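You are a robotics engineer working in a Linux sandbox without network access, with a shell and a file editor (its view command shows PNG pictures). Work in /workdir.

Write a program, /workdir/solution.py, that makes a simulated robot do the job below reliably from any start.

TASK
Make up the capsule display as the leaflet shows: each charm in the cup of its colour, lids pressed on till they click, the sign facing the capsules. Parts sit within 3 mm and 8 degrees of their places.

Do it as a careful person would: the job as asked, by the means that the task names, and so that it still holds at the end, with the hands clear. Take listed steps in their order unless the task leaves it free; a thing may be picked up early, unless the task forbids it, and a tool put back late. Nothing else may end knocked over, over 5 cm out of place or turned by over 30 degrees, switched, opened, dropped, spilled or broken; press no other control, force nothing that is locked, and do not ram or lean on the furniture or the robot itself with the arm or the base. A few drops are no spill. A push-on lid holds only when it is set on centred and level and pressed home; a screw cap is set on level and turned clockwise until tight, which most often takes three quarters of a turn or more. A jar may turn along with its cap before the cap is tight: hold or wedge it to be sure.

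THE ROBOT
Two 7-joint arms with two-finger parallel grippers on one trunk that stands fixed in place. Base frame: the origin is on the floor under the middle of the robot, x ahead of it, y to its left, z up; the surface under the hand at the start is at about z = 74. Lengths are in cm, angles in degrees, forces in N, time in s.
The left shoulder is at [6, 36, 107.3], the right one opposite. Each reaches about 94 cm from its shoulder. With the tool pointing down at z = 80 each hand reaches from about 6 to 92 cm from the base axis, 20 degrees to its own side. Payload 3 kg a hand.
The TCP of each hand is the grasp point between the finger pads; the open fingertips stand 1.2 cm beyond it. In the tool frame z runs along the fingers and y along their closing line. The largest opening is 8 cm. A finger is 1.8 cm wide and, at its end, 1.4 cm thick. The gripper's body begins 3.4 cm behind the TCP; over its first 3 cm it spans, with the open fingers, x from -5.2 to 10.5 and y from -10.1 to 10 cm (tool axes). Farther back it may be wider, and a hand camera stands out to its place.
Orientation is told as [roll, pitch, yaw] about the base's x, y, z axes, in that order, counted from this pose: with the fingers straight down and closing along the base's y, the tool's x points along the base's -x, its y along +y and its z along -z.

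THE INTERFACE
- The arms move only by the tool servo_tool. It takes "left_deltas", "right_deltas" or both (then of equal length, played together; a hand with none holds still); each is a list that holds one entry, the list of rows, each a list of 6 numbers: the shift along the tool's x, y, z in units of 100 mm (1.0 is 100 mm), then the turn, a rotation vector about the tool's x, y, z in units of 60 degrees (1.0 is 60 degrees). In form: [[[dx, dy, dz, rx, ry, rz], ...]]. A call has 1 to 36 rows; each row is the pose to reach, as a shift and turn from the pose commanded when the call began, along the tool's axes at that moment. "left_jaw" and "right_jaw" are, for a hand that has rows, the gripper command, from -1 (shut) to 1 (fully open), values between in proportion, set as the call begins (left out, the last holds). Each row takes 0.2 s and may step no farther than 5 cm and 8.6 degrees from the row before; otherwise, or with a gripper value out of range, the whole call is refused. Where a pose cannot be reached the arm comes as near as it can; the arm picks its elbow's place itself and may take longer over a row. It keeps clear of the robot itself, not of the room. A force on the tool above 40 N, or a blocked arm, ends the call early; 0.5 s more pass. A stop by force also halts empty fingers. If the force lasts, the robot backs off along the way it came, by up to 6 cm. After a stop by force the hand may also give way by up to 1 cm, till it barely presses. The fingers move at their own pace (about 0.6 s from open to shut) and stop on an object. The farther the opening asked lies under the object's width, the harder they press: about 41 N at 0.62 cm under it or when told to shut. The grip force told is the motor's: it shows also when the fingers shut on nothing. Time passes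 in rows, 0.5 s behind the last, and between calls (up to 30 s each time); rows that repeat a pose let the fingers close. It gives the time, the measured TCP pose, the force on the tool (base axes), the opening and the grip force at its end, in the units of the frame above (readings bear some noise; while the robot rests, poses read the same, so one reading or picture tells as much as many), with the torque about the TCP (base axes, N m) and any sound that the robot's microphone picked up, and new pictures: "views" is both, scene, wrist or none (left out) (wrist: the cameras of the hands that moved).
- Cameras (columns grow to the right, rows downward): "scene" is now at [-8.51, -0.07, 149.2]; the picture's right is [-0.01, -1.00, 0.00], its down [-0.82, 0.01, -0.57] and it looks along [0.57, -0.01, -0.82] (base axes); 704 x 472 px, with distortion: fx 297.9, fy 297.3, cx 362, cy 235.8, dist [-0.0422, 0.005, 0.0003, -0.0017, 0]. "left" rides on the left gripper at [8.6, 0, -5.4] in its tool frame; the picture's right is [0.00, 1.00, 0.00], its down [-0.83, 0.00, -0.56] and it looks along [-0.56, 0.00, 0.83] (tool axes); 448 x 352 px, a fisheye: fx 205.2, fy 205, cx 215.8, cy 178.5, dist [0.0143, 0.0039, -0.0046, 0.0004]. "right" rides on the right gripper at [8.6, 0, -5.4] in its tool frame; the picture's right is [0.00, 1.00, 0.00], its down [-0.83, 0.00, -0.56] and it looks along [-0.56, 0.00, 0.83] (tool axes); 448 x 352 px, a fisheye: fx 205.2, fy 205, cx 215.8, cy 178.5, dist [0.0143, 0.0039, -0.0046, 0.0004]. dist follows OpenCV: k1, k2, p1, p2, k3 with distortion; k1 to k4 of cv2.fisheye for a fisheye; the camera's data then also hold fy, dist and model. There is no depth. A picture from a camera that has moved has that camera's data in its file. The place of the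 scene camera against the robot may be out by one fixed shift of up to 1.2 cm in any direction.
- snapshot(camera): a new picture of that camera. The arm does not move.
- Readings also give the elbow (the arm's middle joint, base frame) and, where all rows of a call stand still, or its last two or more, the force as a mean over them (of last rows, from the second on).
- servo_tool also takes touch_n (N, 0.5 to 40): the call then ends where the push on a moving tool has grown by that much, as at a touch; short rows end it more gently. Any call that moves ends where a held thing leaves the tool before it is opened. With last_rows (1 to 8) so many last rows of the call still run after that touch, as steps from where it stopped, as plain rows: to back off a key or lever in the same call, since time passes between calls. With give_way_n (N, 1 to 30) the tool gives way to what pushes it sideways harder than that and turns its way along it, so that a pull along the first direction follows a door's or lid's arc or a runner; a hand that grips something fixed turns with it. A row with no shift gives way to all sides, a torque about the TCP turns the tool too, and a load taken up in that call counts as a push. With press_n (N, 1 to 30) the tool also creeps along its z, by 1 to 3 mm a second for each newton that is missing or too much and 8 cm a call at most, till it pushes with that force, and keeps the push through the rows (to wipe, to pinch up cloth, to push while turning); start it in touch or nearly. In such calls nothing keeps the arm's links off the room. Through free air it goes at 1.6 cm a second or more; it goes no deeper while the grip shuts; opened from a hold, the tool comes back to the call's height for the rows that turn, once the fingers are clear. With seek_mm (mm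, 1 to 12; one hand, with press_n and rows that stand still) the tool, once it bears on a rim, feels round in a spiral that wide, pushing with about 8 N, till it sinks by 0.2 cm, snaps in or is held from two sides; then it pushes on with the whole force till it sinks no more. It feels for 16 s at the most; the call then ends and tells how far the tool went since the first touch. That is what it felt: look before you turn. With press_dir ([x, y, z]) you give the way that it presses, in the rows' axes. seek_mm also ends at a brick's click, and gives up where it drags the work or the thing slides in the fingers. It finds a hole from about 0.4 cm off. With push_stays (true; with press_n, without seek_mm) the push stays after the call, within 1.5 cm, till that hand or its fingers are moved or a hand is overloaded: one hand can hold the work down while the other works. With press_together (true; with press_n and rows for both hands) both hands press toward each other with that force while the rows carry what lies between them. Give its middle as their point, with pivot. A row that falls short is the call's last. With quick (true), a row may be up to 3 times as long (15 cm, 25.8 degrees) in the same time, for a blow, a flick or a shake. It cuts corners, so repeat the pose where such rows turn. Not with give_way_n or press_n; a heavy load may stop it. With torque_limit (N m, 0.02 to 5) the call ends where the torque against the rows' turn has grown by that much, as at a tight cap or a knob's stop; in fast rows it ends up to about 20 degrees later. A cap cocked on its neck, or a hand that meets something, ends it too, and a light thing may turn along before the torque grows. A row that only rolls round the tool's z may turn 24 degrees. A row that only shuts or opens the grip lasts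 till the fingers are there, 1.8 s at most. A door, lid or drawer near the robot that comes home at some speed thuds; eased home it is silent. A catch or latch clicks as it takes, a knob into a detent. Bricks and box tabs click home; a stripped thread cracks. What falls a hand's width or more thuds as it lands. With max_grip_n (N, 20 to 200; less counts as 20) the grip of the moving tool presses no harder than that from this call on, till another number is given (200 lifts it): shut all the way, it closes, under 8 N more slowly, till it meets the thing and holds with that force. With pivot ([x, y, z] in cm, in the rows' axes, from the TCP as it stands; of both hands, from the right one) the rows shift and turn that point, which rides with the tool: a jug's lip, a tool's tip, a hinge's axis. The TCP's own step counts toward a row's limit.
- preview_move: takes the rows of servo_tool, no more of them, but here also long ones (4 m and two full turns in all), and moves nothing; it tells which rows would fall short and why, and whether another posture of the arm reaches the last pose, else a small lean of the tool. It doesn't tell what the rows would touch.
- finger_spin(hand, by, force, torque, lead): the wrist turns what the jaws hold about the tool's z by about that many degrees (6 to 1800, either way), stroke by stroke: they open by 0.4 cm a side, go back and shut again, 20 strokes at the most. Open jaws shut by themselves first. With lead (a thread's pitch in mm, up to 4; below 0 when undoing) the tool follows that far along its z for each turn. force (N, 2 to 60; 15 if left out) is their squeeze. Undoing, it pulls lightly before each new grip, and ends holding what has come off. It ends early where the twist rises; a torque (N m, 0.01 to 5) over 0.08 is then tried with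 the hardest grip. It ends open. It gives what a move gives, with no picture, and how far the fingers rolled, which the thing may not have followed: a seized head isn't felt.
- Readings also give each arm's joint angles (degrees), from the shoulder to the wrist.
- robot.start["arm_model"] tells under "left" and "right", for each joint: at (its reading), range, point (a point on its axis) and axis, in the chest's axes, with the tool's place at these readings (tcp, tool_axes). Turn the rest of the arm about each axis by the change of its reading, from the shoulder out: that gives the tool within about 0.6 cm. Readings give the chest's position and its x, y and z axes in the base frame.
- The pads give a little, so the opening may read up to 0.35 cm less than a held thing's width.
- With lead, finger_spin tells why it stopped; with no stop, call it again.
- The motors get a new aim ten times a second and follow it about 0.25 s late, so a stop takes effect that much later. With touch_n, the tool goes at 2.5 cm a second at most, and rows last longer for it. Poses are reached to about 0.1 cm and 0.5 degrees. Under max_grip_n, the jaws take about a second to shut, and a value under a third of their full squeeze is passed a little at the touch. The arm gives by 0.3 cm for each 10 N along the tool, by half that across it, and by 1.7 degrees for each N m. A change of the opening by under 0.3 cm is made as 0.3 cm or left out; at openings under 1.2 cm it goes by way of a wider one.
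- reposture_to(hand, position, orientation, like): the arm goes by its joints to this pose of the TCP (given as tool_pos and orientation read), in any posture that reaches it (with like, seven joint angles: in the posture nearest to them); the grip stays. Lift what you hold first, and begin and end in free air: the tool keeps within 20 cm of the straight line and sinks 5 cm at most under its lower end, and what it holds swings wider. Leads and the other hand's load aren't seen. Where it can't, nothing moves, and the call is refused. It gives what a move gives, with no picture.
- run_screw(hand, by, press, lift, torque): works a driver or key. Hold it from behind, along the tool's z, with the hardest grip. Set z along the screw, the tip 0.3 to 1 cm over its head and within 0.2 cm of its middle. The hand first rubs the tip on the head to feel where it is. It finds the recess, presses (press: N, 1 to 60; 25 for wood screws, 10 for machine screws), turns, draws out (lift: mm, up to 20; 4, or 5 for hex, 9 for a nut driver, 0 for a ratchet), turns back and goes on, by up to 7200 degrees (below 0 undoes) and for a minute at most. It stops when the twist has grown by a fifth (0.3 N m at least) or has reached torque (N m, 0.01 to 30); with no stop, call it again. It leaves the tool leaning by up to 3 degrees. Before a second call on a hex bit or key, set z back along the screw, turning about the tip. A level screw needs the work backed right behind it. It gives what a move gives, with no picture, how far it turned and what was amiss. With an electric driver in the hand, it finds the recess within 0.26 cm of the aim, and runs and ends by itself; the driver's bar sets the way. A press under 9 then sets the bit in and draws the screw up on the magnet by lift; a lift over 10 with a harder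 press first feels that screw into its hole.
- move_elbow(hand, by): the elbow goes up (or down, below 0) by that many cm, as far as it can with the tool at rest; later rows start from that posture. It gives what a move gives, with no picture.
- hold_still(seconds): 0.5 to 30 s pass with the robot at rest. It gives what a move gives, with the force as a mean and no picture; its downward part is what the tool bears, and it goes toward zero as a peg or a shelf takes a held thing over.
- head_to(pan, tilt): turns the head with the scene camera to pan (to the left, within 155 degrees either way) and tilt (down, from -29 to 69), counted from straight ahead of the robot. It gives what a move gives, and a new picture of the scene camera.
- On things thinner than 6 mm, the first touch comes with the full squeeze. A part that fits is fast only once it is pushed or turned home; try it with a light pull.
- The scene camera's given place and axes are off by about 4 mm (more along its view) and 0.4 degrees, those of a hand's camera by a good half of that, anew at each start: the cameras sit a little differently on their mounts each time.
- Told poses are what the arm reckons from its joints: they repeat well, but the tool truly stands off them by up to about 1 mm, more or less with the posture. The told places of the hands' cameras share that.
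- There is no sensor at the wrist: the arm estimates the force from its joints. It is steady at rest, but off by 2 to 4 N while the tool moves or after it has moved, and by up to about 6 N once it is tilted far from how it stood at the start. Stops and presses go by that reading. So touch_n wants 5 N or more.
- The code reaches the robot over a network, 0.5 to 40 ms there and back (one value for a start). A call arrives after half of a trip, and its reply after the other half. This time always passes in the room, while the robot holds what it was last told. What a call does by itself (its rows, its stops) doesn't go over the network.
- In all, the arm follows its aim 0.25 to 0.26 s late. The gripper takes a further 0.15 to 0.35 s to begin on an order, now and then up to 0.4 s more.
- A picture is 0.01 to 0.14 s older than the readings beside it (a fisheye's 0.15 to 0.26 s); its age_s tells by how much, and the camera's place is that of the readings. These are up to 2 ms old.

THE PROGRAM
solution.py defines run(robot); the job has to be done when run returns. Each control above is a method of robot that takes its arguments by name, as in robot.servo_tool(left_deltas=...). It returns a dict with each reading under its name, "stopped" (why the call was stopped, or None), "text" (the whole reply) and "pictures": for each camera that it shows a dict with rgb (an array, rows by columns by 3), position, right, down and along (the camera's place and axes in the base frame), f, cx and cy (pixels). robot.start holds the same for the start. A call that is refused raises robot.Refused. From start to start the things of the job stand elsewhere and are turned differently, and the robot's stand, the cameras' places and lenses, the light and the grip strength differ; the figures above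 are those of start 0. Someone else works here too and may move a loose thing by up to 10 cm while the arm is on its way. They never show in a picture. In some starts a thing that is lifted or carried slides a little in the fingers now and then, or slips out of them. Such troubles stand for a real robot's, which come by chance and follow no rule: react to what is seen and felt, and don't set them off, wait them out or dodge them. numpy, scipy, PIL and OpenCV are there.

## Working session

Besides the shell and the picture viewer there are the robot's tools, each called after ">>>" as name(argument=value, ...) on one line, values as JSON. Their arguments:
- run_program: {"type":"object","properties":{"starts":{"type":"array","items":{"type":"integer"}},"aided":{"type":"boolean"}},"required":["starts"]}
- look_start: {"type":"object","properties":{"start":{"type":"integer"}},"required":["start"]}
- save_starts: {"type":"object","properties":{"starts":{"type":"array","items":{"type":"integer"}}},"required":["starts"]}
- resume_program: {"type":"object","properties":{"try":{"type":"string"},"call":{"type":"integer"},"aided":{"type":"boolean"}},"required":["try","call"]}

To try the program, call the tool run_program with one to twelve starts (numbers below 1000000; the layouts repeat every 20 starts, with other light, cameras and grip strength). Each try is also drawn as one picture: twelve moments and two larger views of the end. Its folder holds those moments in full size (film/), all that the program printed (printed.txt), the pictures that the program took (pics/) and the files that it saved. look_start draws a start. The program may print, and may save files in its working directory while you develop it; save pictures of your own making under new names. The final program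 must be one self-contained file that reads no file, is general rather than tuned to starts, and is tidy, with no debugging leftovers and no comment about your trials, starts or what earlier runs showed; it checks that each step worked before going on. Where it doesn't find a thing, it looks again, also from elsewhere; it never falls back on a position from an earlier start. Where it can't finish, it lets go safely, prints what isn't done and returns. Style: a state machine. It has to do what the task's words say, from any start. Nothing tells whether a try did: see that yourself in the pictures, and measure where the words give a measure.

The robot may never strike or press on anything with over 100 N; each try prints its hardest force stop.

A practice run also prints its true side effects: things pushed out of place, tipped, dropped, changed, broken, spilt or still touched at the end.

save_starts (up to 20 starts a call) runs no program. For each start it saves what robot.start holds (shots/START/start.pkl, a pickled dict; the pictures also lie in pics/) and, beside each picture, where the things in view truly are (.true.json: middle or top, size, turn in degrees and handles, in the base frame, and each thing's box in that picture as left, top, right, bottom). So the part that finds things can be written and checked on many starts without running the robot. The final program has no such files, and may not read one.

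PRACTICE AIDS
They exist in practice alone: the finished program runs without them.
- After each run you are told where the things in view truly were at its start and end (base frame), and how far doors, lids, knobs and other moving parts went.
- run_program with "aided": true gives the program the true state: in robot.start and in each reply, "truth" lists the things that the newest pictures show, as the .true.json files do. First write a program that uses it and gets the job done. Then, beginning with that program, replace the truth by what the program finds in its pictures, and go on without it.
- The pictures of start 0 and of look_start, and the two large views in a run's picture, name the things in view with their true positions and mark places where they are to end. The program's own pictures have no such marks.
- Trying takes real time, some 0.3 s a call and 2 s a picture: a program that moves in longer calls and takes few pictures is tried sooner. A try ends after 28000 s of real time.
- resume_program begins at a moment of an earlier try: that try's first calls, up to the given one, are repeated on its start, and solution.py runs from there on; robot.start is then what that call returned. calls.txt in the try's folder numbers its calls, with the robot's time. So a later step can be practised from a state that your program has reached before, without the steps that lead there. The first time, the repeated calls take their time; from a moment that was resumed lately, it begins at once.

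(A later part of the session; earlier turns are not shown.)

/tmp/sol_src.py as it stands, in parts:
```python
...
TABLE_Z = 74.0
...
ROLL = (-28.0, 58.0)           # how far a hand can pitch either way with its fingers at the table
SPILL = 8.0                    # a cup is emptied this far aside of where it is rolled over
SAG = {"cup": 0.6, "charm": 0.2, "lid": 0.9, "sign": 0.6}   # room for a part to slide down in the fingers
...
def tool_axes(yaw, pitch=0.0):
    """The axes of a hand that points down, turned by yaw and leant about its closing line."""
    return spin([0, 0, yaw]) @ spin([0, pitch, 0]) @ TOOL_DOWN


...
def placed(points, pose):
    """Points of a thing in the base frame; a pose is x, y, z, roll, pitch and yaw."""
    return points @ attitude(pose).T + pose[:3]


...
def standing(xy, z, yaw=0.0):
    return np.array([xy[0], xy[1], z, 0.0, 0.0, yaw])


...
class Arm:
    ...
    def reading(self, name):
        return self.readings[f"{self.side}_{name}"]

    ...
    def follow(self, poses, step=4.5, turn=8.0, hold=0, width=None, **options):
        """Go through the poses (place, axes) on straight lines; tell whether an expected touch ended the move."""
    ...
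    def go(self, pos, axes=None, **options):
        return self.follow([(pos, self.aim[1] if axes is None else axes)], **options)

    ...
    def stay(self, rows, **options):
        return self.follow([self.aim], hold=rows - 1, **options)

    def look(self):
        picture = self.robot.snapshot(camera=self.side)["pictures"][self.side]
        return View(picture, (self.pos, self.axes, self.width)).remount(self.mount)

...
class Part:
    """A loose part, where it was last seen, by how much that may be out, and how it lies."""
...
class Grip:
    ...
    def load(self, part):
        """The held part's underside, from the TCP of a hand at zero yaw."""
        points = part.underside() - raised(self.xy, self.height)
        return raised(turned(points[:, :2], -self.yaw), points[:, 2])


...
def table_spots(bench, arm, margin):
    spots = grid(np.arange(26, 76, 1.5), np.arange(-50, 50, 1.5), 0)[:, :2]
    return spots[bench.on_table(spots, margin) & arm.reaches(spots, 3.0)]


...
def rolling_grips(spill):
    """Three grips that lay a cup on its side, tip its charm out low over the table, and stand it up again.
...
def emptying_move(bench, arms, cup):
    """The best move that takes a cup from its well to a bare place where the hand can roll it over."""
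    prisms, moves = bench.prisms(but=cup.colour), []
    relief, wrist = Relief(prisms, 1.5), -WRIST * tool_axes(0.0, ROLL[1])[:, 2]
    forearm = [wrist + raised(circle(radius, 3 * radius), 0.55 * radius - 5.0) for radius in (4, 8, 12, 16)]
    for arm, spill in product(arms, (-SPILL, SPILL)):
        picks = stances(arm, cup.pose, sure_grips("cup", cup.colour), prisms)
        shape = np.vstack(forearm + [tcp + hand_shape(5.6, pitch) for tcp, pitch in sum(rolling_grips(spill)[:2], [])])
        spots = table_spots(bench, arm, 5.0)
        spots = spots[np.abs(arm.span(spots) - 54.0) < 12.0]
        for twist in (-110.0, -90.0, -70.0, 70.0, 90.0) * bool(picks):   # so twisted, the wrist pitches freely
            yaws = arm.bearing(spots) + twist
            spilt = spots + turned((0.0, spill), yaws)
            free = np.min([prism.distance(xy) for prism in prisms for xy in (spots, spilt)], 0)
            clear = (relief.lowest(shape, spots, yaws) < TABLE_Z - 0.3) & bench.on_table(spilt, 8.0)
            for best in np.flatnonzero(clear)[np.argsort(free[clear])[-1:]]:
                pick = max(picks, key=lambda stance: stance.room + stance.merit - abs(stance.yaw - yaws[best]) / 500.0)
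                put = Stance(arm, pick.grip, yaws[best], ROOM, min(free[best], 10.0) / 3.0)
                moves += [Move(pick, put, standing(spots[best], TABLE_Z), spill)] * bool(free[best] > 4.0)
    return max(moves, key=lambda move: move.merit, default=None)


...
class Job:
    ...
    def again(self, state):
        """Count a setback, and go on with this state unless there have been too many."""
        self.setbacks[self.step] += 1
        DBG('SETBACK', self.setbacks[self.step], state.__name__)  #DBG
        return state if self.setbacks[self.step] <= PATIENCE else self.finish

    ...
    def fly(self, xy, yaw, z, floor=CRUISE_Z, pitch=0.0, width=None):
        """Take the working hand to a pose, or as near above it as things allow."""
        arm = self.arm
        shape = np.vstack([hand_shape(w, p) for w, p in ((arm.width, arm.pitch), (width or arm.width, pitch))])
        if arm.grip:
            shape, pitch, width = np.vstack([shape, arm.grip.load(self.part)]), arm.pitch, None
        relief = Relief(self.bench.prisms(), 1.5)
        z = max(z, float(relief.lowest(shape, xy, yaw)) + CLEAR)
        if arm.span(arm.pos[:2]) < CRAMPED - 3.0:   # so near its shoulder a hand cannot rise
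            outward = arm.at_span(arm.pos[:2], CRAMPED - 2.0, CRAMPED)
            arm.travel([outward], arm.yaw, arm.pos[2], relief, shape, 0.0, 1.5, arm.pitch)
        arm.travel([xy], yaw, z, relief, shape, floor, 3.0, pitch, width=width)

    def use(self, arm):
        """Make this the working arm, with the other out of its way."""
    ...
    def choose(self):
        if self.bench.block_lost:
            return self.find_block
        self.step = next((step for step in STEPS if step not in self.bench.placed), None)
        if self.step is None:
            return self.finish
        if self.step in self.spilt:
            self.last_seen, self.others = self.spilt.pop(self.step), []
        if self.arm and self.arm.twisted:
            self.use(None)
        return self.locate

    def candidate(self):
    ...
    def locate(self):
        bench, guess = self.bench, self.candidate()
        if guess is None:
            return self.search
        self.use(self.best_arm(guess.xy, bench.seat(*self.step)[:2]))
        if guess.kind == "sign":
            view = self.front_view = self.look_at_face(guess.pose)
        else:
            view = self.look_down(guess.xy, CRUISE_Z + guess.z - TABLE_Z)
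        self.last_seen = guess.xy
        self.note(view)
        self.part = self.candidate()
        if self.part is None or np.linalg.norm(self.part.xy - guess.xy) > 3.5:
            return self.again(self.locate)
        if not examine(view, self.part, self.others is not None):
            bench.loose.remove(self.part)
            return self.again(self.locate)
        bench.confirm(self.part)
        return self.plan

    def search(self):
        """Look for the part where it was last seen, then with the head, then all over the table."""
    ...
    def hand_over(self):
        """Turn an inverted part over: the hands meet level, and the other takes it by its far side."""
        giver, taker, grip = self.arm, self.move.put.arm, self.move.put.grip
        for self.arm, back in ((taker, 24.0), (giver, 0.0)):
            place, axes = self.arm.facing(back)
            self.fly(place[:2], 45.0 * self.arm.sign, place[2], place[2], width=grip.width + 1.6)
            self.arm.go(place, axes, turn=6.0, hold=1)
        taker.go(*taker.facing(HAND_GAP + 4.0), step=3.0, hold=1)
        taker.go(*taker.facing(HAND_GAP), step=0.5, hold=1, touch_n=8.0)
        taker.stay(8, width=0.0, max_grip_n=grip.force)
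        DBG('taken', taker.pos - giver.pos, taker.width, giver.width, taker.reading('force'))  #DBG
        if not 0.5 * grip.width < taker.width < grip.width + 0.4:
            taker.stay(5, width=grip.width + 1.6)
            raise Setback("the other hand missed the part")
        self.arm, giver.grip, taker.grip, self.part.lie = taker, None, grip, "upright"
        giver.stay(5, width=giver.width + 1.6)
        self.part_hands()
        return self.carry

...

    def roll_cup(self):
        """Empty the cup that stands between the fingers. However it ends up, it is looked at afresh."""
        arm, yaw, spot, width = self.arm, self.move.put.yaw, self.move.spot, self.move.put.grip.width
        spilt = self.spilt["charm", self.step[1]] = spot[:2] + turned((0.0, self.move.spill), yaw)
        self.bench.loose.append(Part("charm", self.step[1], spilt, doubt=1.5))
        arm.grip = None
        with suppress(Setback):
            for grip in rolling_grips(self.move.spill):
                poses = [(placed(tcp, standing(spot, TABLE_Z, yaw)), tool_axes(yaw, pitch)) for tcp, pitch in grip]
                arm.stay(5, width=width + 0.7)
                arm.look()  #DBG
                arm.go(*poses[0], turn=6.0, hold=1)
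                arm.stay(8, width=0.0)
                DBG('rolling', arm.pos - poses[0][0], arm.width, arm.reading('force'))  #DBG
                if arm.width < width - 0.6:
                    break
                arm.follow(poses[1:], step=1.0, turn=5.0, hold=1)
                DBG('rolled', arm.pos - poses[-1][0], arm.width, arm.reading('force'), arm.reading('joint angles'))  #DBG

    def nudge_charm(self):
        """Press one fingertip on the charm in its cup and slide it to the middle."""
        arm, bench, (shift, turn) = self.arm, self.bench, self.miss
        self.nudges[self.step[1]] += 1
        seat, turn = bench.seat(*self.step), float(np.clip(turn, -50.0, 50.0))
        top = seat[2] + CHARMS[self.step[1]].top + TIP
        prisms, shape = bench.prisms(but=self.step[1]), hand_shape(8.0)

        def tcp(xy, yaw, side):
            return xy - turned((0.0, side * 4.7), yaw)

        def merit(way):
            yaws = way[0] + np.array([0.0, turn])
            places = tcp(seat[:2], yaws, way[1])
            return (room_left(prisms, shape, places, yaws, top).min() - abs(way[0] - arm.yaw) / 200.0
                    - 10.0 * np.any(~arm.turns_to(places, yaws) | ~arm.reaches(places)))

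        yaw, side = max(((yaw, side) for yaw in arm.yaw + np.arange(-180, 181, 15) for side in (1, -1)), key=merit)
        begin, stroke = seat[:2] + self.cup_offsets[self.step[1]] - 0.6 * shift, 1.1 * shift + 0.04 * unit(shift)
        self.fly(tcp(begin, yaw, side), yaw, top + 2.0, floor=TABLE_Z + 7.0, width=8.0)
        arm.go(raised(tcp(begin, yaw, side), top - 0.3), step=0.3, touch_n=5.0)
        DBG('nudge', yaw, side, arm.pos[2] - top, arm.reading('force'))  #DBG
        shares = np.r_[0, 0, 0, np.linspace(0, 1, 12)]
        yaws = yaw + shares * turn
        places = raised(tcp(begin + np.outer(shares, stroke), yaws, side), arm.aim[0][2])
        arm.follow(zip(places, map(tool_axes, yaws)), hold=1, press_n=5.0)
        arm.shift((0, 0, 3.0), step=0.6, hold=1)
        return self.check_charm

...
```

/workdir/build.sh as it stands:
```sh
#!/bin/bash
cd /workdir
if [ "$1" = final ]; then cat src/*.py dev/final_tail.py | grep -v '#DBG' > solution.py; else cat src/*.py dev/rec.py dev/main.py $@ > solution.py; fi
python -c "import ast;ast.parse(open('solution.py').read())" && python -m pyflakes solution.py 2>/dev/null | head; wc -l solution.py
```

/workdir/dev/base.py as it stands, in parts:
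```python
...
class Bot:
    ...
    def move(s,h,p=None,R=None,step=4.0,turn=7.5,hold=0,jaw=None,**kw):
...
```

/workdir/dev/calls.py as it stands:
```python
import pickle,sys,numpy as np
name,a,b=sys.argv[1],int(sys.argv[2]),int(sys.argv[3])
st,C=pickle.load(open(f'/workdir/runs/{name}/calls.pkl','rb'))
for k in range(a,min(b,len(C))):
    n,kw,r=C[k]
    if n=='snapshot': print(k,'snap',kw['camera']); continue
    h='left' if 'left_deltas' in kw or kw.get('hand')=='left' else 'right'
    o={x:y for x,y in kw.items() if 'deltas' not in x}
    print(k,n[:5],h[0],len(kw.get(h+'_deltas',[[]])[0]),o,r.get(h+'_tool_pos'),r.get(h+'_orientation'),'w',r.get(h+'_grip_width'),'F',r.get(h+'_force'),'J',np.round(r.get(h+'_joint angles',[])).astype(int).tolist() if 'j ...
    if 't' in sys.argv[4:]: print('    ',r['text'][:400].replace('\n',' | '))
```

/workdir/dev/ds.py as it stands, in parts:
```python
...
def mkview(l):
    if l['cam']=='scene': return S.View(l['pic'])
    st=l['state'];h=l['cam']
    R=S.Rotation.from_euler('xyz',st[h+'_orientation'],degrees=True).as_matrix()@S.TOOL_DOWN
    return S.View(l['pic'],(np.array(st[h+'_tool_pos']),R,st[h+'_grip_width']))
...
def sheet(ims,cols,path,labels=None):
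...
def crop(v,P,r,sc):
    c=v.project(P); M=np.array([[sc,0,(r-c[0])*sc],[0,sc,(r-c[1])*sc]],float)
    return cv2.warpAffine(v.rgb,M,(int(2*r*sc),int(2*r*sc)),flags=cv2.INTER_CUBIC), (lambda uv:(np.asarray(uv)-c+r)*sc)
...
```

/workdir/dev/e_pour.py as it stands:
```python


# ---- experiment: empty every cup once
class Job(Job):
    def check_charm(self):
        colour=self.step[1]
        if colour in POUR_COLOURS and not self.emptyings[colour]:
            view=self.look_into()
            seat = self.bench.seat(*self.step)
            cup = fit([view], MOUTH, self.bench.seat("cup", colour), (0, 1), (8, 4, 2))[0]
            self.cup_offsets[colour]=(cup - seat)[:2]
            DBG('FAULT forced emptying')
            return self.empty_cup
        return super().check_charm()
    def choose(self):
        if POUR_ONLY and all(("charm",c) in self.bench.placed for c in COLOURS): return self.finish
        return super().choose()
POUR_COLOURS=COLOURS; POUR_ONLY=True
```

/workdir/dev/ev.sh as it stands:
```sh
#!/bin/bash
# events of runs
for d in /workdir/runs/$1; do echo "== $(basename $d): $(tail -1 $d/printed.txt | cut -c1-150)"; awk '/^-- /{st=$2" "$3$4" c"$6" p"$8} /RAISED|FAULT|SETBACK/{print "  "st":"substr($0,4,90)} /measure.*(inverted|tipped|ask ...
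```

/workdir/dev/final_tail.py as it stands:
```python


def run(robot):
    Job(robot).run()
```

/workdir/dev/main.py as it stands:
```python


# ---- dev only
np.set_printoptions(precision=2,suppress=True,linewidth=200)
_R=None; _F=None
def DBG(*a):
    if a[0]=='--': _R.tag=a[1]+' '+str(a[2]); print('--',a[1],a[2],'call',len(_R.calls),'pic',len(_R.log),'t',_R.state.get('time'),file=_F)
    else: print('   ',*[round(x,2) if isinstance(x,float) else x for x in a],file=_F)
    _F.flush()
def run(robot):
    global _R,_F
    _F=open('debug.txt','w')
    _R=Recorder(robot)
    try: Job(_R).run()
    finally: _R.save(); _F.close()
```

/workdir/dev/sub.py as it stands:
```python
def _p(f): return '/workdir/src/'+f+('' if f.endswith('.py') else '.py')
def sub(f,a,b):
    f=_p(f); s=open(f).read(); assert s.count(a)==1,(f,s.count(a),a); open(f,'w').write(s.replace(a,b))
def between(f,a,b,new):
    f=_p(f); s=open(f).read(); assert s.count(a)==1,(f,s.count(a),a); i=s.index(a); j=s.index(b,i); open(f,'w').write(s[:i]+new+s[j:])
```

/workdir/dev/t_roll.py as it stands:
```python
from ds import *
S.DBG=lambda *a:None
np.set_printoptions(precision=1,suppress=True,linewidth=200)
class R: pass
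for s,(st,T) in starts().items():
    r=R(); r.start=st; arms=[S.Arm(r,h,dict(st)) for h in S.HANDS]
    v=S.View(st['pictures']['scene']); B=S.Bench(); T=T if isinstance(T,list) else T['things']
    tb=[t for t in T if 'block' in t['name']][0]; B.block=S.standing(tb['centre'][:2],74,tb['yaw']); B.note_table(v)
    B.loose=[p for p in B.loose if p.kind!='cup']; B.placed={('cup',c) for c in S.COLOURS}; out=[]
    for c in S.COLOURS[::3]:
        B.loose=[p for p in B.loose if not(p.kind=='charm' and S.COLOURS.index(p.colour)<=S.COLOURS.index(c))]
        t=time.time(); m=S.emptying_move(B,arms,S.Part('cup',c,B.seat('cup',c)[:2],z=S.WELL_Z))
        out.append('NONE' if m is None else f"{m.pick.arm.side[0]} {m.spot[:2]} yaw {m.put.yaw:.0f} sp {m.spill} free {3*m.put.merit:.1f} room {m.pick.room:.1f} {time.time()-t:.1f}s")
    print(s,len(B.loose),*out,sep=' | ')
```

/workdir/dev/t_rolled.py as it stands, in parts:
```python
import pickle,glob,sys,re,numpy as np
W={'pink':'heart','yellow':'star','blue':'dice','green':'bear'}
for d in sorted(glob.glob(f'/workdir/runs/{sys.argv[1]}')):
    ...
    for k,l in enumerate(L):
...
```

```bash
cd /workdir/dev && cat > ed.py <<'EOF'
from sub import *
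sub('h_grips','''        spots = table_spots(bench, arm, 5.0)
''','''        spots = table_spots(bench, arm, 6.0)
''')
sub('h_grips','''        for twist in (-110.0, -90.0, -70.0, 70.0, 90.0) * bool(picks):   # so twisted, the wrist pitches freely
''','''        for twist in arm.sign * np.array(ROLL_TWISTS * bool(picks)):
''')
sub('a_head','''SPILL = 8.0 ''','''ROLL_TWISTS = (-105.0, -85.0, -65.0, 60.0, 80.0)   # yaws off its bearing at which the left hand does so freely
SPILL = 8.0 ''')
between('i_job','    def roll_cup(self):','    def nudge_charm(self):','''    def roll_cup(self):
        """Empty the cup that stands between the fingers. However it ends up, it is looked at afresh."""
        arm, put, spill = self.arm, self.move.put, self.move.spill
        spot, upright, self.move.spill = standing(self.move.spot, TABLE_Z, put.yaw), arm.aim, 0.0
        spilt = self.spilt["charm", self.step[1]] = placed(np.array([0.0, spill, 0.0]), spot)[:2]
        self.bench.loose.append(Part("charm", self.step[1], spilt, doubt=1.5))
        arm.stay(5, width=put.grip.width + 0.7)
        for grip in rolling_grips(spill):
            poses = [(placed(tcp, spot), tool_axes(put.yaw, pitch)) for tcp, pitch in grip]
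            arm.look()  #DBG
            arm.go(*poses[0], turn=6.0, hold=1)
            arm.stay(8, width=0.0)
            DBG('rolling', arm.pos - poses[0][0], arm.width, arm.reading('force'))  #DBG
            held = arm.width > put.grip.width - 0.6
            if held:
                arm.follow(poses[1:], step=1.0, turn=5.0, hold=1)
                DBG('rolled', arm.pos - poses[-1][0], arm.width, arm.reading('force'), arm.reading('joint angles'))  #DBG
            arm.stay(5, width=put.grip.width + 0.7)
            if not held:
                break
        arm.go(*upright, turn=6.0)

''')
sub('i_job','''        if self.arm and self.arm.twisted:
            self.use(None)
        return self.locate
''','''        return self.locate
''')
sub('i_job','''        if guess is None:
            return self.search
''','''        if guess is None:
            return self.search
        if self.arm and self.arm.twisted:
            self.use(None)
''')
sub('i_job','''((taker, 24.0), (giver, 0.0))''','''((giver, 0.0), (taker, 24.0))''')
sub('i_job','''        arm = self.arm
        if arm is None:
            return self.again(self.survey)
''','''        arm = self.arm = next((hand for hand in self.arms if hand.grip), self.arm)
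        if arm is None:
            return self.again(self.survey)
''')
EOF
python ed.py; python t_roll.py | grep -c NONE; python - <<'EOF'
from ds import *
ims=[];lab=[]
for run in ('045_start12','045_start13'):
  L=pickle.load(open(f'/workdir/runs/{run}/log.pkl','rb'))
  for k,l in enumerate(L):
    m=re.match(r"approach \('charm', '(pink|yellow)'",l['tag'])
    if m and l['truth']:
        t=[t for t in l['truth'] if {'pink':'heart','yellow':'star'}[m[1]]+' charm' in t['name']][0]
        ims.append(crop(mkview(l),np.array(t['centre']),32,4)[0]); lab.append(f"{k} tilt {t['tilt']}")
sheet(ims,6,'/workdir/v/a.png',lab)
EOF
```

```text
1
```

View /workdir/v/a.png

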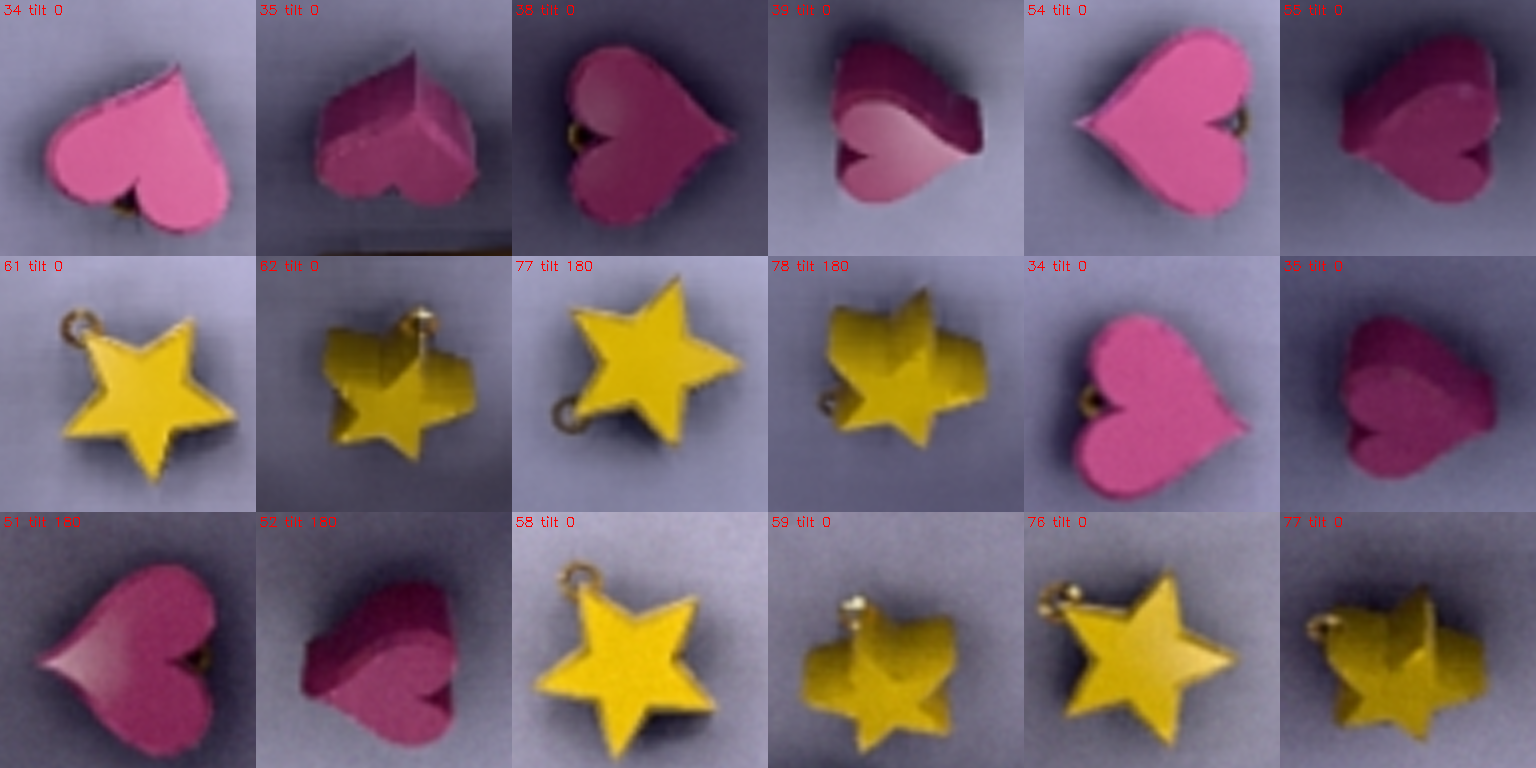

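```bash
cd /workdir && ./build.sh dev/e_pour.py
```

```text
2190 solution.py
```

>>> run_program(starts=[4,6,9,14,18,3], aided=true)

```text
start 4: the program ran to its end; ended at 1251 s after 604 calls; force stops 0; side effects: none; picture: runs/046_start4/film.png
truly, at the start (base frame, cm): capsule display block middle [49.5, 1.0, 75.2], turned -90.0 degrees; capsule cup middle [36.1, 25.4, 75.3], turned -170.0 degrees; heart charm middle [46.9, 18.5, 74.6], turned 83.0 degrees; capsule cup middle [32.1, 15.8, 75.3], turned -152.0 degrees; star charm middle [58.4, -12.7, 74.6], turned -135.0 degrees; capsule cup middle [35.1, 34.7, 75.3], turned -86.0 degrees; dice charm middle [51.9, -16.5, 74.8], turned -151.0 degrees; capsule cup middle [46.2, 28.8, 75.3], turned -138.0 degrees; bear charm middle [52.5, 21.2, 74.6], turned 14.0 degrees; capsule sign middle [54.6, -24.4, 78.8], turned -85.0 degrees; capsule lid middle [33.5, -6.0, 75.3], turned -14.0 degrees; capsule lid middle [34.8, -18.5, 75.3], turned -158.0 degrees; capsule lid middle [35.2, -28.6, 75.3], turned -113.0 degrees; capsule lid middle [55.4, -34.9, 75.3], turned -174.0 degrees; sign rest middle [54.6, -24.4, 75.1], turned -85.0 degrees; leaflet middle [76.4, -9.1, 87.3], turned -78.0 degrees
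truly, at the end (base frame, cm): capsule display block middle [49.5, 1.0, 75.2], turned -90.0 degrees; capsule cup middle [47.7, 11.3, 76.7], turned -119.0 degrees; heart charm middle [47.6, 11.3, 76.4], turned -90.0 degrees; capsule cup middle [47.8, 4.5, 76.7], turned -119.0 degrees; star charm middle [47.8, 4.5, 76.4], turned -90.0 degrees; capsule cup middle [47.7, -2.3, 76.7], turned -26.0 degrees; dice charm middle [47.7, -2.3, 76.6], turned -90.0 degrees; capsule cup middle [47.8, -9.2, 76.7], turned -122.0 degrees; bear charm middle [47.9, -9.2, 76.4], turned -91.0 degrees; capsule sign middle [54.6, -24.4, 78.8], turned -85.0 degrees; capsule lid middle [33.5, -6.0, 75.3], turned -14.0 degrees; capsule lid middle [34.8, -18.5, 75.3], turned -158.0 degrees; capsule lid middle [35.2, -28.6, 75.3], turned -113.0 degrees; capsule lid middle [55.4, -34.9, 75.3], turned -174.0 degrees; letter bead middle [39.9, 55.4, 75.6], turned -95.0 degrees; flower bead middle [39.9, 50.8, 75.4], turned -90.0 degrees
Setback in locate (charm of the green capsule): the arm fell short
Not done: lid of the pink capsule, lid of the yellow capsule, lid of the blue capsule, lid of the green capsule, sign

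start 6: the program ran to its end; ended at 1231 s after 583 calls; force stops 0; side effects: none; picture: runs/046_start6/film.png
truly, at the start (base frame, cm): capsule display block middle [64.0, -10.6, 75.2], turned 100.0 degrees; capsule cup middle [59.5, 22.8, 75.3], turned -8.0 degrees; heart charm middle [49.1, -4.2, 74.6], turned 65.0 degrees; capsule cup middle [48.4, -13.2, 75.3], turned -107.0 degrees; star charm middle [74.5, 8.2, 74.6], turned -37.0 degrees; capsule cup middle [38.8, 5.1, 75.3], turned 124.0 degrees; dice charm middle [52.1, -39.5, 74.8], turned 151.0 degrees; capsule cup middle [37.9, 24.2, 75.3], turned -9.0 degrees; bear charm middle [53.1, 5.6, 74.6], turned 166.0 degrees; capsule sign middle [67.5, -35.4, 78.8], turned -69.0 degrees; capsule lid middle [48.8, -21.3, 75.3], turned 73.0 degrees; capsule lid middle [40.1, -22.4, 75.3], turned -63.0 degrees; capsule lid middle [54.9, -31.3, 75.3], turned -69.0 degrees; capsule lid middle [42.5, -30.8, 75.3], turned -84.0 degrees; sign rest middle [67.5, -35.4, 75.1], turned -69.0 degrees; leaflet middle [84.1, -17.5, 87.3], turned -91.0 degrees
truly, at the end (base frame, cm): capsule display block middle [64.0, -10.6, 75.2], turned 100.0 degrees; capsule cup middle [67.6, -20.4, 76.7], turned -50.0 degrees; capsule cup middle [66.3, -13.7, 76.7], turned -69.0 degrees; star charm middle [66.1, -13.8, 76.4], turned -80.0 degrees; capsule cup middle [65.2, -6.9, 76.7], turned 140.0 degrees; dice charm middle [65.2, -6.9, 76.6], turned 101.0 degrees; capsule cup middle [63.8, -0.4, 76.7], turned -25.0 degrees; bear charm middle [63.9, -0.4, 76.4], turned 102.0 degrees; capsule sign middle [67.5, -35.4, 78.8], turned -69.0 degrees; capsule lid middle [48.8, -21.3, 75.3], turned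 73.0 degrees; capsule lid middle [40.1, -22.4, 75.3], turned -63.0 degrees; capsule lid middle [54.9, -31.3, 75.3], turned -69.0 degrees; capsule lid middle [42.5, -30.8, 75.3], turned -84.0 degrees; letter bead middle [49.9, 45.4, 75.6], turned -95.0 degrees; flower bead middle [49.9, 40.8, 75.4], turned -90.0 degrees; bead bar middle [58.5, 58.5, 81.0], turned -90.0 degrees
Setback in seat_cup (cup of the pink capsule): stopped in row 5 (right hand): the held thing left the tool
Not done: lid of the pink capsule, lid of the yellow capsule, lid of the blue capsule, lid of the green capsule, sign

start 9: the program ran to its end; ended at 1123 s after 548 calls; force stops 0; side effects: none; picture: runs/046_start9/film.png
truly, at the start (base frame, cm): capsule display block middle [49.5, 6.0, 75.2], turned -90.0 degrees; capsule cup middle [41.3, 34.3, 75.3], turned 167.0 degrees; heart charm middle [27.9, 5.1, 74.6], turned 4.0 degrees; capsule cup middle [36.1, 13.3, 75.3], turned 99.0 degrees; star charm middle [61.5, 8.2, 74.6], turned 176.0 degrees; capsule cup middle [37.9, 21.5, 75.3], turned -94.0 degrees; dice charm middle [28.2, 14.5, 74.8], turned 107.0 degrees; capsule cup middle [45.8, 25.7, 75.3], turned -18.0 degrees; bear charm middle [27.0, 21.7, 74.6], turned 9.0 degrees; capsule sign middle [46.9, -19.2, 78.8], turned -70.0 degrees; capsule lid middle [28.3, -14.1, 75.3], turned -152.0 degrees; capsule lid middle [59.9, -12.5, 75.3], turned -90.0 degrees; capsule lid middle [36.1, 2.8, 75.3], turned -37.0 degrees; capsule lid middle [36.6, -28.1, 75.3], turned 163.0 degrees; cracked bead middle [51.1, 46.6, 75.6], turned -95.0 degrees; bead loop middle [89.9, 38.5, 104.1], turned -91.0 degrees
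truly, at the end (base frame, cm): capsule display block middle [49.5, 6.0, 75.2], turned -90.0 degrees; capsule cup middle [47.7, 16.2, 76.7], turned 106.0 degrees; heart charm middle [47.6, 16.2, 76.4], turned 89.0 degrees; capsule cup middle [47.7, 9.4, 76.7], turned 161.0 degrees; star charm middle [47.9, 9.4, 76.4], turned 90.0 degrees; capsule cup middle [47.7, 2.6, 76.7], turned -30.0 degrees; dice charm middle [47.7, 2.6, 76.6], turned -89.0 degrees; capsule cup middle [47.8, -4.3, 76.7], turned 12.0 degrees; bear charm middle [47.8, -4.3, 76.4], turned -87.0 degrees; capsule sign middle [46.9, -19.2, 78.8], turned -70.0 degrees; capsule lid middle [28.3, -14.1, 75.3], turned -152.0 degrees; capsule lid middle [59.9, -12.5, 75.3], turned -90.0 degrees; capsule lid middle [36.1, 2.8, 75.3], turned -37.0 degrees; capsule lid middle [36.6, -28.1, 75.3], turned 163.0 degrees; screw-on key ring middle [39.9, 46.5, 77.0], turned -90.0 degrees; star bead middle [40.0, 51.2, 75.4], turned -90.0 degrees
Not done: lid of the pink capsule, lid of the yellow capsule, lid of the blue capsule, lid of the green capsule, sign

start 14: the program ran to its end; ended at 357 s after 191 calls; force stops 0; side effects: none; picture: runs/046_start14/film.png
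truly, at the start (base frame, cm): capsule display block middle [57.0, 18.2, 75.2], turned -79.0 degrees; capsule cup middle [40.3, 37.9, 75.3], turned 74.0 degrees; heart charm middle [48.3, 40.0, 74.6], turned -175.0 degrees; capsule cup middle [42.2, 17.1, 75.3], turned 82.0 degrees; star charm middle [62.1, 48.6, 74.6], turned 101.0 degrees; capsule cup middle [42.7, 27.0, 75.3], turned 124.0 degrees; dice charm middle [33.4, -1.8, 74.8], turned -114.0 degrees; capsule cup middle [57.0, 37.7, 75.3], turned 168.0 degrees; bear charm middle [53.9, -1.3, 74.6], turned 158.0 degrees; capsule sign middle [61.5, -8.0, 78.8], turned -86.0 degrees; capsule lid middle [32.2, 25.4, 75.3], turned -40.0 degrees; capsule lid middle [40.9, -8.9, 75.3], turned 139.0 degrees; capsule lid middle [49.1, -18.0, 75.3], turned 1.0 degrees; capsule lid middle [38.5, 6.3, 75.3], turned -41.0 degrees; leaflet middle [78.7, 16.6, 87.3], turned -89.0 degrees; sign rest middle [61.5, -8.0, 75.1], turned -86.0 degrees
truly, at the end (base frame, cm): capsule display block middle [57.0, 18.2, 75.2], turned -79.0 degrees; capsule cup middle [53.3, 27.8, 76.7], turned 82.0 degrees; heart charm middle [40.9, 45.8, 74.7], turned 82.0 degrees; capsule cup middle [54.7, 21.1, 76.7], turned 83.0 degrees; star charm middle [62.1, 48.6, 74.6], turned 101.0 degrees; capsule cup middle [55.8, 14.5, 76.7], turned 125.0 degrees; dice charm middle [33.4, -1.8, 74.8], turned -114.0 degrees; capsule cup middle [57.1, 7.7, 76.7], turned 165.0 degrees; bear charm middle [53.9, -1.3, 74.6], turned 158.0 degrees; capsule sign middle [61.5, -8.0, 78.8], turned -86.0 degrees; capsule lid middle [32.2, 25.4, 75.3], turned -40.0 degrees; capsule lid middle [40.9, -8.9, 75.3], turned 139.0 degrees; capsule lid middle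 [49.1, -18.0, 75.3], turned 1.0 degrees; capsule lid middle [38.5, 6.3, 75.3], turned -41.0 degrees; screw-on key ring middle [44.9, 56.5, 77.0], turned -90.0 degrees; star bead middle [45.1, 61.2, 75.4], turned -90.0 degrees
Not done: charm of the pink capsule, charm of the yellow capsule, charm of the blue capsule, charm of the green capsule, lid of the pink capsule, lid of the yellow capsule, lid of the blue capsule, lid of the green capsule, sign

start 18: the program ran to its end; ended at 1280 s after 608 calls; force stops 0; side effects: none; picture: runs/046_start18/film.png
truly, at the start (base frame, cm): capsule display block middle [64.3, -12.7, 75.2], turned -22.0 degrees; capsule cup middle [56.9, 16.1, 75.3], turned -3.0 degrees; heart charm middle [75.4, -26.8, 74.6], turned -159.0 degrees; capsule cup middle [50.4, 32.8, 75.3], turned 73.0 degrees; star charm middle [51.2, 16.1, 74.6], turned -116.0 degrees; capsule cup middle [49.4, 8.3, 75.3], turned 128.0 degrees; dice charm middle [50.5, 1.9, 74.8], turned -111.0 degrees; capsule cup middle [63.7, 5.1, 75.3], turned -131.0 degrees; bear charm middle [69.8, 12.1, 74.6], turned -95.0 degrees; capsule sign middle [74.8, -34.6, 78.8], turned -54.0 degrees; capsule lid middle [49.4, -39.3, 75.3], turned -81.0 degrees; capsule lid middle [64.0, -30.2, 75.3], turned 121.0 degrees; capsule lid middle [55.8, -30.2, 75.3], turned -139.0 degrees; capsule lid middle [47.7, -31.4, 75.3], turned -163.0 degrees; screw-on key ring middle [59.9, 31.5, 77.0], turned -90.0 degrees; star bead middle [60.0, 36.2, 75.4], turned -90.0 degrees
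truly, at the end (base frame, cm): capsule display block middle [64.3, -12.6, 75.2], turned -23.0 degrees; capsule cup middle [54.2, -10.3, 76.7], turned -78.0 degrees; heart charm middle [54.2, -10.3, 76.4], turned 158.0 degrees; capsule cup middle [60.4, -12.8, 76.7], turned 62.0 degrees; capsule cup middle [66.8, -15.4, 76.7], turned 111.0 degrees; capsule cup middle [73.0, -18.1, 76.7], turned 176.0 degrees; bear charm middle [73.1, -18.0, 76.4], turned -19.0 degrees; capsule sign middle [74.8, -34.6, 78.8], turned -54.0 degrees; capsule lid middle [49.4, -39.3, 75.3], turned -81.0 degrees; capsule lid middle [64.0, -30.2, 75.3], turned 121.0 degrees; capsule lid middle [55.8, -30.2, 75.3], turned -139.0 degrees; capsule lid middle [47.7, -31.4, 75.3], turned -163.0 degrees; letter bead middle [59.9, 45.4, 75.6], turned -95.0 degrees; flower bead middle [59.9, 40.8, 75.4], turned -90.0 degrees; star bead middle [60.0, 36.2, 75.4], turned -90.0 degrees; spare bead middle [65.5, 45.4, 75.6], turned -89.0 degrees
Setback in carry (cup of the green capsule): stopped in row 15 (right hand): the held thing left the tool
Not done: lid of the pink capsule, lid of the yellow capsule, lid of the blue capsule, lid of the green capsule, sign

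start 3: the program ran to its end; ended at 1266 s after 620 calls; force stops 0; side effects: none; picture: runs/046_start3/film.png
truly, at the start (base frame, cm): capsule display block middle [69.3, -6.5, 75.2], turned -77.0 degrees; capsule cup middle [48.4, 0.5, 75.3], turned 46.0 degrees; heart charm middle [43.3, 14.0, 74.6], turned 48.0 degrees; capsule cup middle [45.1, 31.4, 75.3], turned -172.0 degrees; star charm middle [50.2, 15.9, 74.6], turned -34.0 degrees; capsule cup middle [56.9, 18.1, 75.3], turned 106.0 degrees; dice charm middle [41.6, -36.7, 74.8], turned 162.0 degrees; capsule cup middle [61.1, 26.2, 75.3], turned 15.0 degrees; bear charm middle [50.1, -20.0, 74.6], turned -167.0 degrees; capsule sign middle [70.7, -30.3, 78.8], turned -74.0 degrees; capsule lid middle [50.0, -25.8, 75.3], turned 16.0 degrees; capsule lid middle [47.3, -35.8, 75.3], turned 163.0 degrees; capsule lid middle [55.4, -13.5, 75.3], turned -76.0 degrees; capsule lid middle [60.3, -31.3, 75.3], turned 41.0 degrees; sign rest middle [70.7, -30.3, 75.1], turned -74.0 degrees; screw-on key ring middle [54.9, 36.5, 77.0], turned -90.0 degrees
truly, at the end (base frame, cm): capsule display block middle [69.4, -6.4, 75.2], turned -77.0 degrees; capsule cup middle [65.4, 3.1, 76.7], turned 37.0 degrees; capsule cup middle [66.9, -3.5, 76.7], turned 148.0 degrees; capsule cup middle [68.5, -10.1, 76.7], turned 67.0 degrees; dice charm middle [68.4, -10.2, 76.6], turned -76.0 degrees; capsule cup middle [69.9, -16.7, 76.7], turned 36.0 degrees; bear charm middle [70.0, -16.7, 76.4], turned -78.0 degrees; capsule sign middle [70.7, -30.3, 78.8], turned -74.0 degrees; capsule lid middle [50.0, -25.8, 75.3], turned 16.0 degrees; capsule lid middle [47.3, -35.8, 75.3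], turned 163.0 degrees; capsule lid middle [55.4, -13.5, 75.3], turned -76.0 degrees; capsule lid middle [60.3, -31.3, 75.3], turned 41.0 degrees; letter bead middle [54.9, 50.4, 75.6], turned -95.0 degrees; flower bead middle [54.9, 45.8, 75.4], turned -90.0 degrees; star bead middle [55.0, 41.2, 75.4], turned -90.0 degrees; spare bead middle [60.5, 50.4, 75.6], turned -89.0 degrees
Not done: lid of the pink capsule, lid of the yellow capsule, lid of the blue capsule, lid of the green capsule, sign
```

```bash
cd /workdir; python dev/t_rolled.py '046*' | grep -E "==|locate"; dev/ev.sh '046*' 40 | grep -v "set_down.*SETBACK\|forced"
```

```text
== 046_start14
43 locate pink cup ([47.1, 37.0, 75.3], 0) charm [([40.9, 45.8, 74.7], 86)]
== 046_start18
48 locate pink cup ([58.9, 8.5, 75.3], 0) charm [([62.6, 2.0, 74.6], 180)]
71 locate yellow cup ([47.1, 12.9, 75.3], 0) charm [([50.3, 21.7, 74.6], 180)]
94 locate blue cup ([47.1, 10.1, 75.3], 0) charm [([49.9, 17.3, 74.8], 180)]
125 locate green cup ([47.2, 10.0, 75.3], 0) charm [([50.6, 14.3, 74.6], 0)]
== 046_start3
47 locate pink cup ([66.5, 18.9, 75.3], 0) charm [([73.8, 18.3, 74.8], 90)]
78 locate yellow cup ([48.5, 13.0, 75.3], 0) charm [([46.1, 6.1, 74.9], 90)]
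106 locate blue cup ([65.4, 3.1, 76.7], 0) charm [([46.6, 3.1, 74.8], 180)]
137 locate green cup ([48.6, 13.0, 75.3], 0) charm [([44.1, 5.6, 74.6], 0)]
== 046_start4
43 locate pink cup ([29.2, 16.0, 75.3], 0) charm [([33.3, 21.2, 74.6], 0)]
67 locate yellow cup ([29.2, 16.0, 75.3], 0) charm [([33.5, 22.8, 75.1], 90)]
99 locate blue cup ([29.2, 16.0, 75.3], 0) charm [([33.4, 22.8, 74.8], 180)]
127 locate green cup ([29.0, 16.0, 75.3], 0) charm [([32.3, 24.7, 75.1], 90)]
== 046_start6
47 locate pink cup ([38.2, 8.5, 75.3], 0) charm [([44.9, 15.4, 74.6], 180)]
71 locate yellow cup ([38.2, 8.5, 75.3], 0) charm [([43.2, 15.4, 74.6], 180)]
93 locate blue cup ([38.5, 8.3, 75.3], 0) charm [([44.0, 14.9, 74.8], 180)]
120 locate green cup ([42.9, 6.9, 75.3], 0) charm [([48.7, 12.4, 74.6], 180)]
== 046_start9
43 locate pink cup ([33.7, 23.5, 75.3], 0) charm [([35.8, 31.5, 74.6], 180)]
70 locate yellow cup ([47.7, 16.2, 76.7], 0) charm [([38.2, 30.2, 74.6], 180)]
92 locate blue cup ([47.7, 16.2, 76.7], 0) charm [([33.6, 15.2, 74.8], 180)]
118 locate green cup ([32.1, 23.5, 75.3], 0) charm [([34.4, 12.4, 74.6], 0)]
== 046_start14: Not done: charm of the pink capsule, charm of the yellow capsule, charm of the blue capsule, charm of the green capsule, lid of the pink capsule, lid 
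  locate (cup,pink) c156 p43: measure cup [48.5 40.  74.   0.   0.   0. ] None
  locate (cup,pink) c156 p43: SETBACK 2 locate
  search (cup,pink) c158 p44: SETBACK 3 locate
  approach (charm,pink) c184 p52: measure charm [40.76 45.59 74.    0.    0.   78.03] tipped
  approach (charm,pink) c184 p52: SETBACK 1 locate
  locate (charm,pink) c186 p53: measure charm [40.68 45.51 74.    0.    0.   81.49] tipped
== 046_start18: Not done: lid of the pink capsule, lid of the yellow capsule, lid of the blue capsule, lid of the green capsule, sign
  locate (charm,blue) c402 p100: measure charm [ 49.93  17.29  74.     0.     0.   361.82] inverted
  approach (charm,blue) c404 p101: measure charm [ 50.03  17.4   74.     0.     0.   359.22] inverted
  carry (cup,green) c534 p129: RAISED stopped in row 15 (right hand): the held thing left the tool; the commanded pose i
  recover (cup,green) c535 p129: SETBACK 3 search
  search (cup,green) c536 p129: SETBACK 4 locate
== 046_start3: Not done: lid of the pink capsule, lid of the yellow capsule, lid of the blue capsule, lid of the green capsule, sign
  locate (charm,pink) c202 p53: measure charm [74.39 20.29 74.    0.    0.    0.  ] None
  locate (charm,pink) c202 p53: SETBACK 1 locate
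  search (charm,pink) c204 p54: SETBACK 2 locate
  locate (charm,pink) c208 p56: measure charm [  74.     18.37   74.      0.      0.   -166.05] tipped
  approach (charm,pink) c210 p57: measure charm [  73.98   18.38   74.      0.      0.   -163.62] tipped
  locate (charm,yellow) c331 p84: measure charm [45.98  5.99 74.    0.    0.   48.78] tipped
  approach (charm,yellow) c333 p85: measure charm [46.02  6.06 74.    0.    0.   52.77] tipped
  locate (cup,blue) c432 p106: SETBACK 2 locate
  search (cup,blue) c434 p107: SETBACK 3 locate
  locate (charm,blue) c460 p115: SETBACK 1 locate
  locate (charm,blue) c462 p116: measure charm [ 46.53   3.11  74.     0.     0.   336.1 ] inverted
  approach (charm,blue) c464 p117: measure charm [ 46.53   3.17  74.     0.     0.   337.11] inverted
== 046_start4: Not done: lid of the pink capsule, lid of the yellow capsule, lid of the blue capsule, lid of the green capsule, sign
  locate (charm,pink) c182 p49: measure charm [30.91 23.77 74.    0.    0.    0.  ] None
  locate (charm,pink) c182 p49: SETBACK 1 locate
  locate (charm,yellow) c281 p73: measure charm [33.55 22.8  74.    0.    0.   56.63] tipped
  approach (charm,yellow) c283 p74: measure charm [33.55 22.7  74.    0.    0.   54.11] tipped
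  locate (charm,blue) c417 p105: measure charm [33.46 22.71 74.    0.    0.   -0.41] inverted
  approach (charm,blue) c419 p106: measure charm [33.5  22.76 74.    0.    0.   -0.79] inverted
  locate (charm,green) c553 p133: measure charm [32.26 24.67 74.    0.    0.   31.19] inverted
  approach (charm,green) c555 p134: measure charm [  32.36   24.61   74.      0.      0.   -158.47] tipped
  approach (charm,green) c555 p134: SETBACK 1 locate
  locate (charm,green) c557 p135: measure charm [  32.34   24.6    74.      0.      0.   -148.31] tipped
  approach (charm,green) c559 p136: measure charm [  32.31   24.58   74.      0.      0.   -157.34] tipped
  locate (charm,green) c574 p139: RAISED the arm fell short 
  recover (charm,green) c575 p139: SETBACK 4 choose
== 046_start6: Not done: lid of the pink capsule, lid of the yellow capsule, lid of the blue capsule, lid of the green capsule, sign
  seat_cup (cup,pink) c55 p18: RAISED stopped in row 5 (right hand): the held thing left the tool; the commanded pose is
  recover (cup,pink) c56 p18: SETBACK 3 check_cup
  locate (charm,pink) c195 p53: measure charm [41.47 15.71 74.    0.    0.    0.  ] None
  locate (charm,pink) c195 p53: SETBACK 1 locate
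  locate (charm,blue) c393 p99: measure charm [ 43.75  14.9   74.     0.     0.   603.86] inverted
  approach (charm,blue) c395 p100: measure charm [ 43.9   14.9   74.     0.     0.   242.05] inverted
  locate (charm,green) c524 p126: measure charm [ 48.54  12.58  74.     0.     0.   184.09] inverted
  approach (charm,green) c526 p127: measure charm [ 48.64  12.55  74.     0.     0.   184.32] inverted
== 046_start9: Not done: lid of the pink capsule, lid of the yellow capsule, lid of the blue capsule, lid of the green capsule, sign
  locate (charm,blue) c388 p98: measure charm [33.56 15.17 74.    0.    0.    8.38] inverted
  approach (charm,blue) c390 p99: measure charm [ 33.66  15.29  74.     0.     0.   368.54] inverted
```

```bash
cd /workdir; tail -22 runs/046_start14/debug.txt | cut -c1-220; grep -n -B6 -A12 "RAISED the arm fell" runs/046_start4/debug.txt | cut -c1-200; cd dev; python calls.py 046_start4 568 580 j | cut -c1-170; python - <<'EOF'
import pickle,re
s,c=pickle.load(open('/workdir/runs/046_start4/calls.pkl','rb'))
for k in range(570,580):
    m=re.search(r'.*out of reach.*',c[k][2]['text'])
    if m: print(k,m[0])
EOF
```

```text
    gripped [-0.04 -0.01  0.05] 4.56 18.7
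-- carry ('cup', 'pink') call 171 pic 49 t 318.0
    carried 80.5 4.56
-- line_up ('cup', 'pink') call 172 pic 49 t 321.4
    block [ 0.01 -0.04  0.    0.    0.   -0.05] 0.94
-- seat_cup ('cup', 'pink') call 174 pic 50 t 322.4
    down [-0.01  0.05  0.03] False [-0.2, -1.4, 2.6]
-- check_cup ('cup', 'pink') call 179 pic 50 t 330.4
    block [-0.04  0.02  0.    0.    0.   -0.  ] 1.0
    cup in [-0.02 -0.02 -0.02  0.    0.    0.  ] 1.0
-- choose ('cup', 'pink') call 181 pic 51 t 332.6
-- locate ('charm', 'pink') call 181 pic 51 t 332.6
    measure charm [ 40.84  45.71  74.     0.     0.   213.71] upright
-- plan ('charm', 'pink') call 184 pic 52 t 339.4
    move upright left Grip(yaw=0, xy=(0, -0.09), height=1.9, width=2.17, force=20.0, penalty=0.0, pitch=0.0, play=1.5) -146.29 2.0 -79.4 2.0 None
-- approach ('charm', 'pink') call 184 pic 52 t 339.4
    measure charm [40.76 45.59 74.    0.    0.   78.03] tipped
    SETBACK 1 locate
-- locate ('charm', 'pink') call 186 pic 53 t 344.4
    measure charm [40.68 45.51 74.    0.    0.   81.49] tipped
-- plan ('charm', 'pink') call 190 pic 54 t 354.5
-- finish ('charm', 'pink') call 190 pic 54 t 354.5
428--- carry ('charm', 'green') call 568 pic 139 t 1188.2
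429-    carried 76.65 1.87
430--- set_down ('charm', 'green') call 569 pic 139 t 1191.8
431-    set down [-0.03  0.02 -0.09]
432-    SETBACK 2 locate
433--- locate ('charm', 'green') call 574 pic 139 t 1200.1
434:    RAISED the arm fell short 
435--- recover ('charm', 'green') call 575 pic 139 t 1201.5
436-    SETBACK 4 choose
437--- choose ('charm', 'green') call 582 pic 140 t 1208.3
438--- locate ('charm', 'green') call 582 pic 140 t 1208.3
439-    measure charm [ 30.36  20.19  74.     0.     0.   266.89] upright
440--- plan ('charm', 'green') call 584 pic 141 t 1215.3
441-    move upright right Grip(yaw=90, xy=(0, 0.1), height=1.9, width=2.0, force=20.0, penalty=0.0, pitch=0.0, play=1.5) -3.11 2.0 -0.13 1.6 None
442--- approach ('charm', 'green') call 584 pic 141 t 1215.3
443-    measure charm [ 30.31  20.23  74.     0.     0.   266.77] upright
444-    still there [ 0.12 -0.08  0.    0.    0.    0.  ] 0.7
445--- take ('charm', 'green') call 588 pic 143 t 1219.5
446-    gripped [-0.01 -0.02 -0.01] 1.87 20.3
568 servo r 15 {} [30.52, 20.49, 76.6] [0.0, -20.2, -178.2] w 1.87 F [-1.3, -1.2, -1.4] J [23, 56, 43, 101, -25, 49, -107]  
569 servo r 1 {} [30.5, 20.44, 77.63] [0.0, -20.2, -178.2] w 1.87 F [-2.7, -2.0, -1.0] J [23, 55, 44, 102, -24, 49, -107]  
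570 servo r 11 {} [30.54, 20.46, 77.64] [0.0, 45.1, -178.5] w 1.87 F [-4.7, -2.5, -2.0] J [66, 40, 9, 111, -82, 48, -41]  
571 servo r 5 {'touch_n': 6.0} [30.47, 20.52, 75.61] [0.1, 45.0, -178.4] w 1.87 F [-4.1, -2.7, -1.4] J [66, 43, 8, 110, -83, 48, -40]  
572 servo r 5 {'right_jaw': -0.25749999999999995} [30.47, 20.52, 75.61] [0.1, 45.0, -178.4] w 2.98 F [-4.1, -2.7, -1.4] J [66, 43, 8, 110, -83, 48, -40]  
573 servo r 5 {} [30.47, 20.48, 79.62] [0.1, 45.0, -178.4] w 2.98 F [-3.7, -3.4, -2.0] J [65, 37, 10, 112, -80, 48, -43]  
574 servo r 36 {'right_jaw': 1.0} [30.47, 20.49, 84.36] [0.0, 45.1, -178.2] w 7.95 F [-4.1, -2.3, -0.7] J [64, 31, 11, 115, -77, 49, -48]  
575 servo r 4 {} [30.48, 20.49, 84.35] [0.0, 45.1, -178.2] w 7.95 F [-4.1, -2.4, -0.8] J [64, 31, 11, 115, -77, 49, -48]  
576 servo r 1 {} [29.32, 17.73, 87.32] [-0.1, 45.1, -178.1] w 7.95 F [-4.0, -1.8, -0.5] J [63, 24, 12, 122, -76, 49, -48]  
577 servo r 1 {} [28.23, 14.98, 90.23] [-0.1, 45.1, -178.1] w 7.95 F [-3.2, -3.0, -2.0] J [63, 16, 13, 129, -73, 49, -49]  
578 servo r 1 {} [27.06, 12.26, 93.19] [-0.2, 45.1, -178.1] w 7.95 F [-5.4, -2.4, -2.7] J [62, 8, 14, 135, -70, 48, -51]  
579 servo r 1 {} [25.91, 9.57, 96.1] [-0.1, 45.1, -178.1] w 7.95 F [-4.0, -2.6, -1.5] J [62, 0, 15, 141, -66, 48, -55]  
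574 right hand out of reach, approached as far as the arm can: row 2 (row 2: the arm would meet the other arm; short by 1.2 cm and 0.0 degrees)
575 right hand out of reach, approached as far as the arm can: row 1 (row 1: the arm would meet the other arm; short by 1.2 cm and 0.0 degrees)
```

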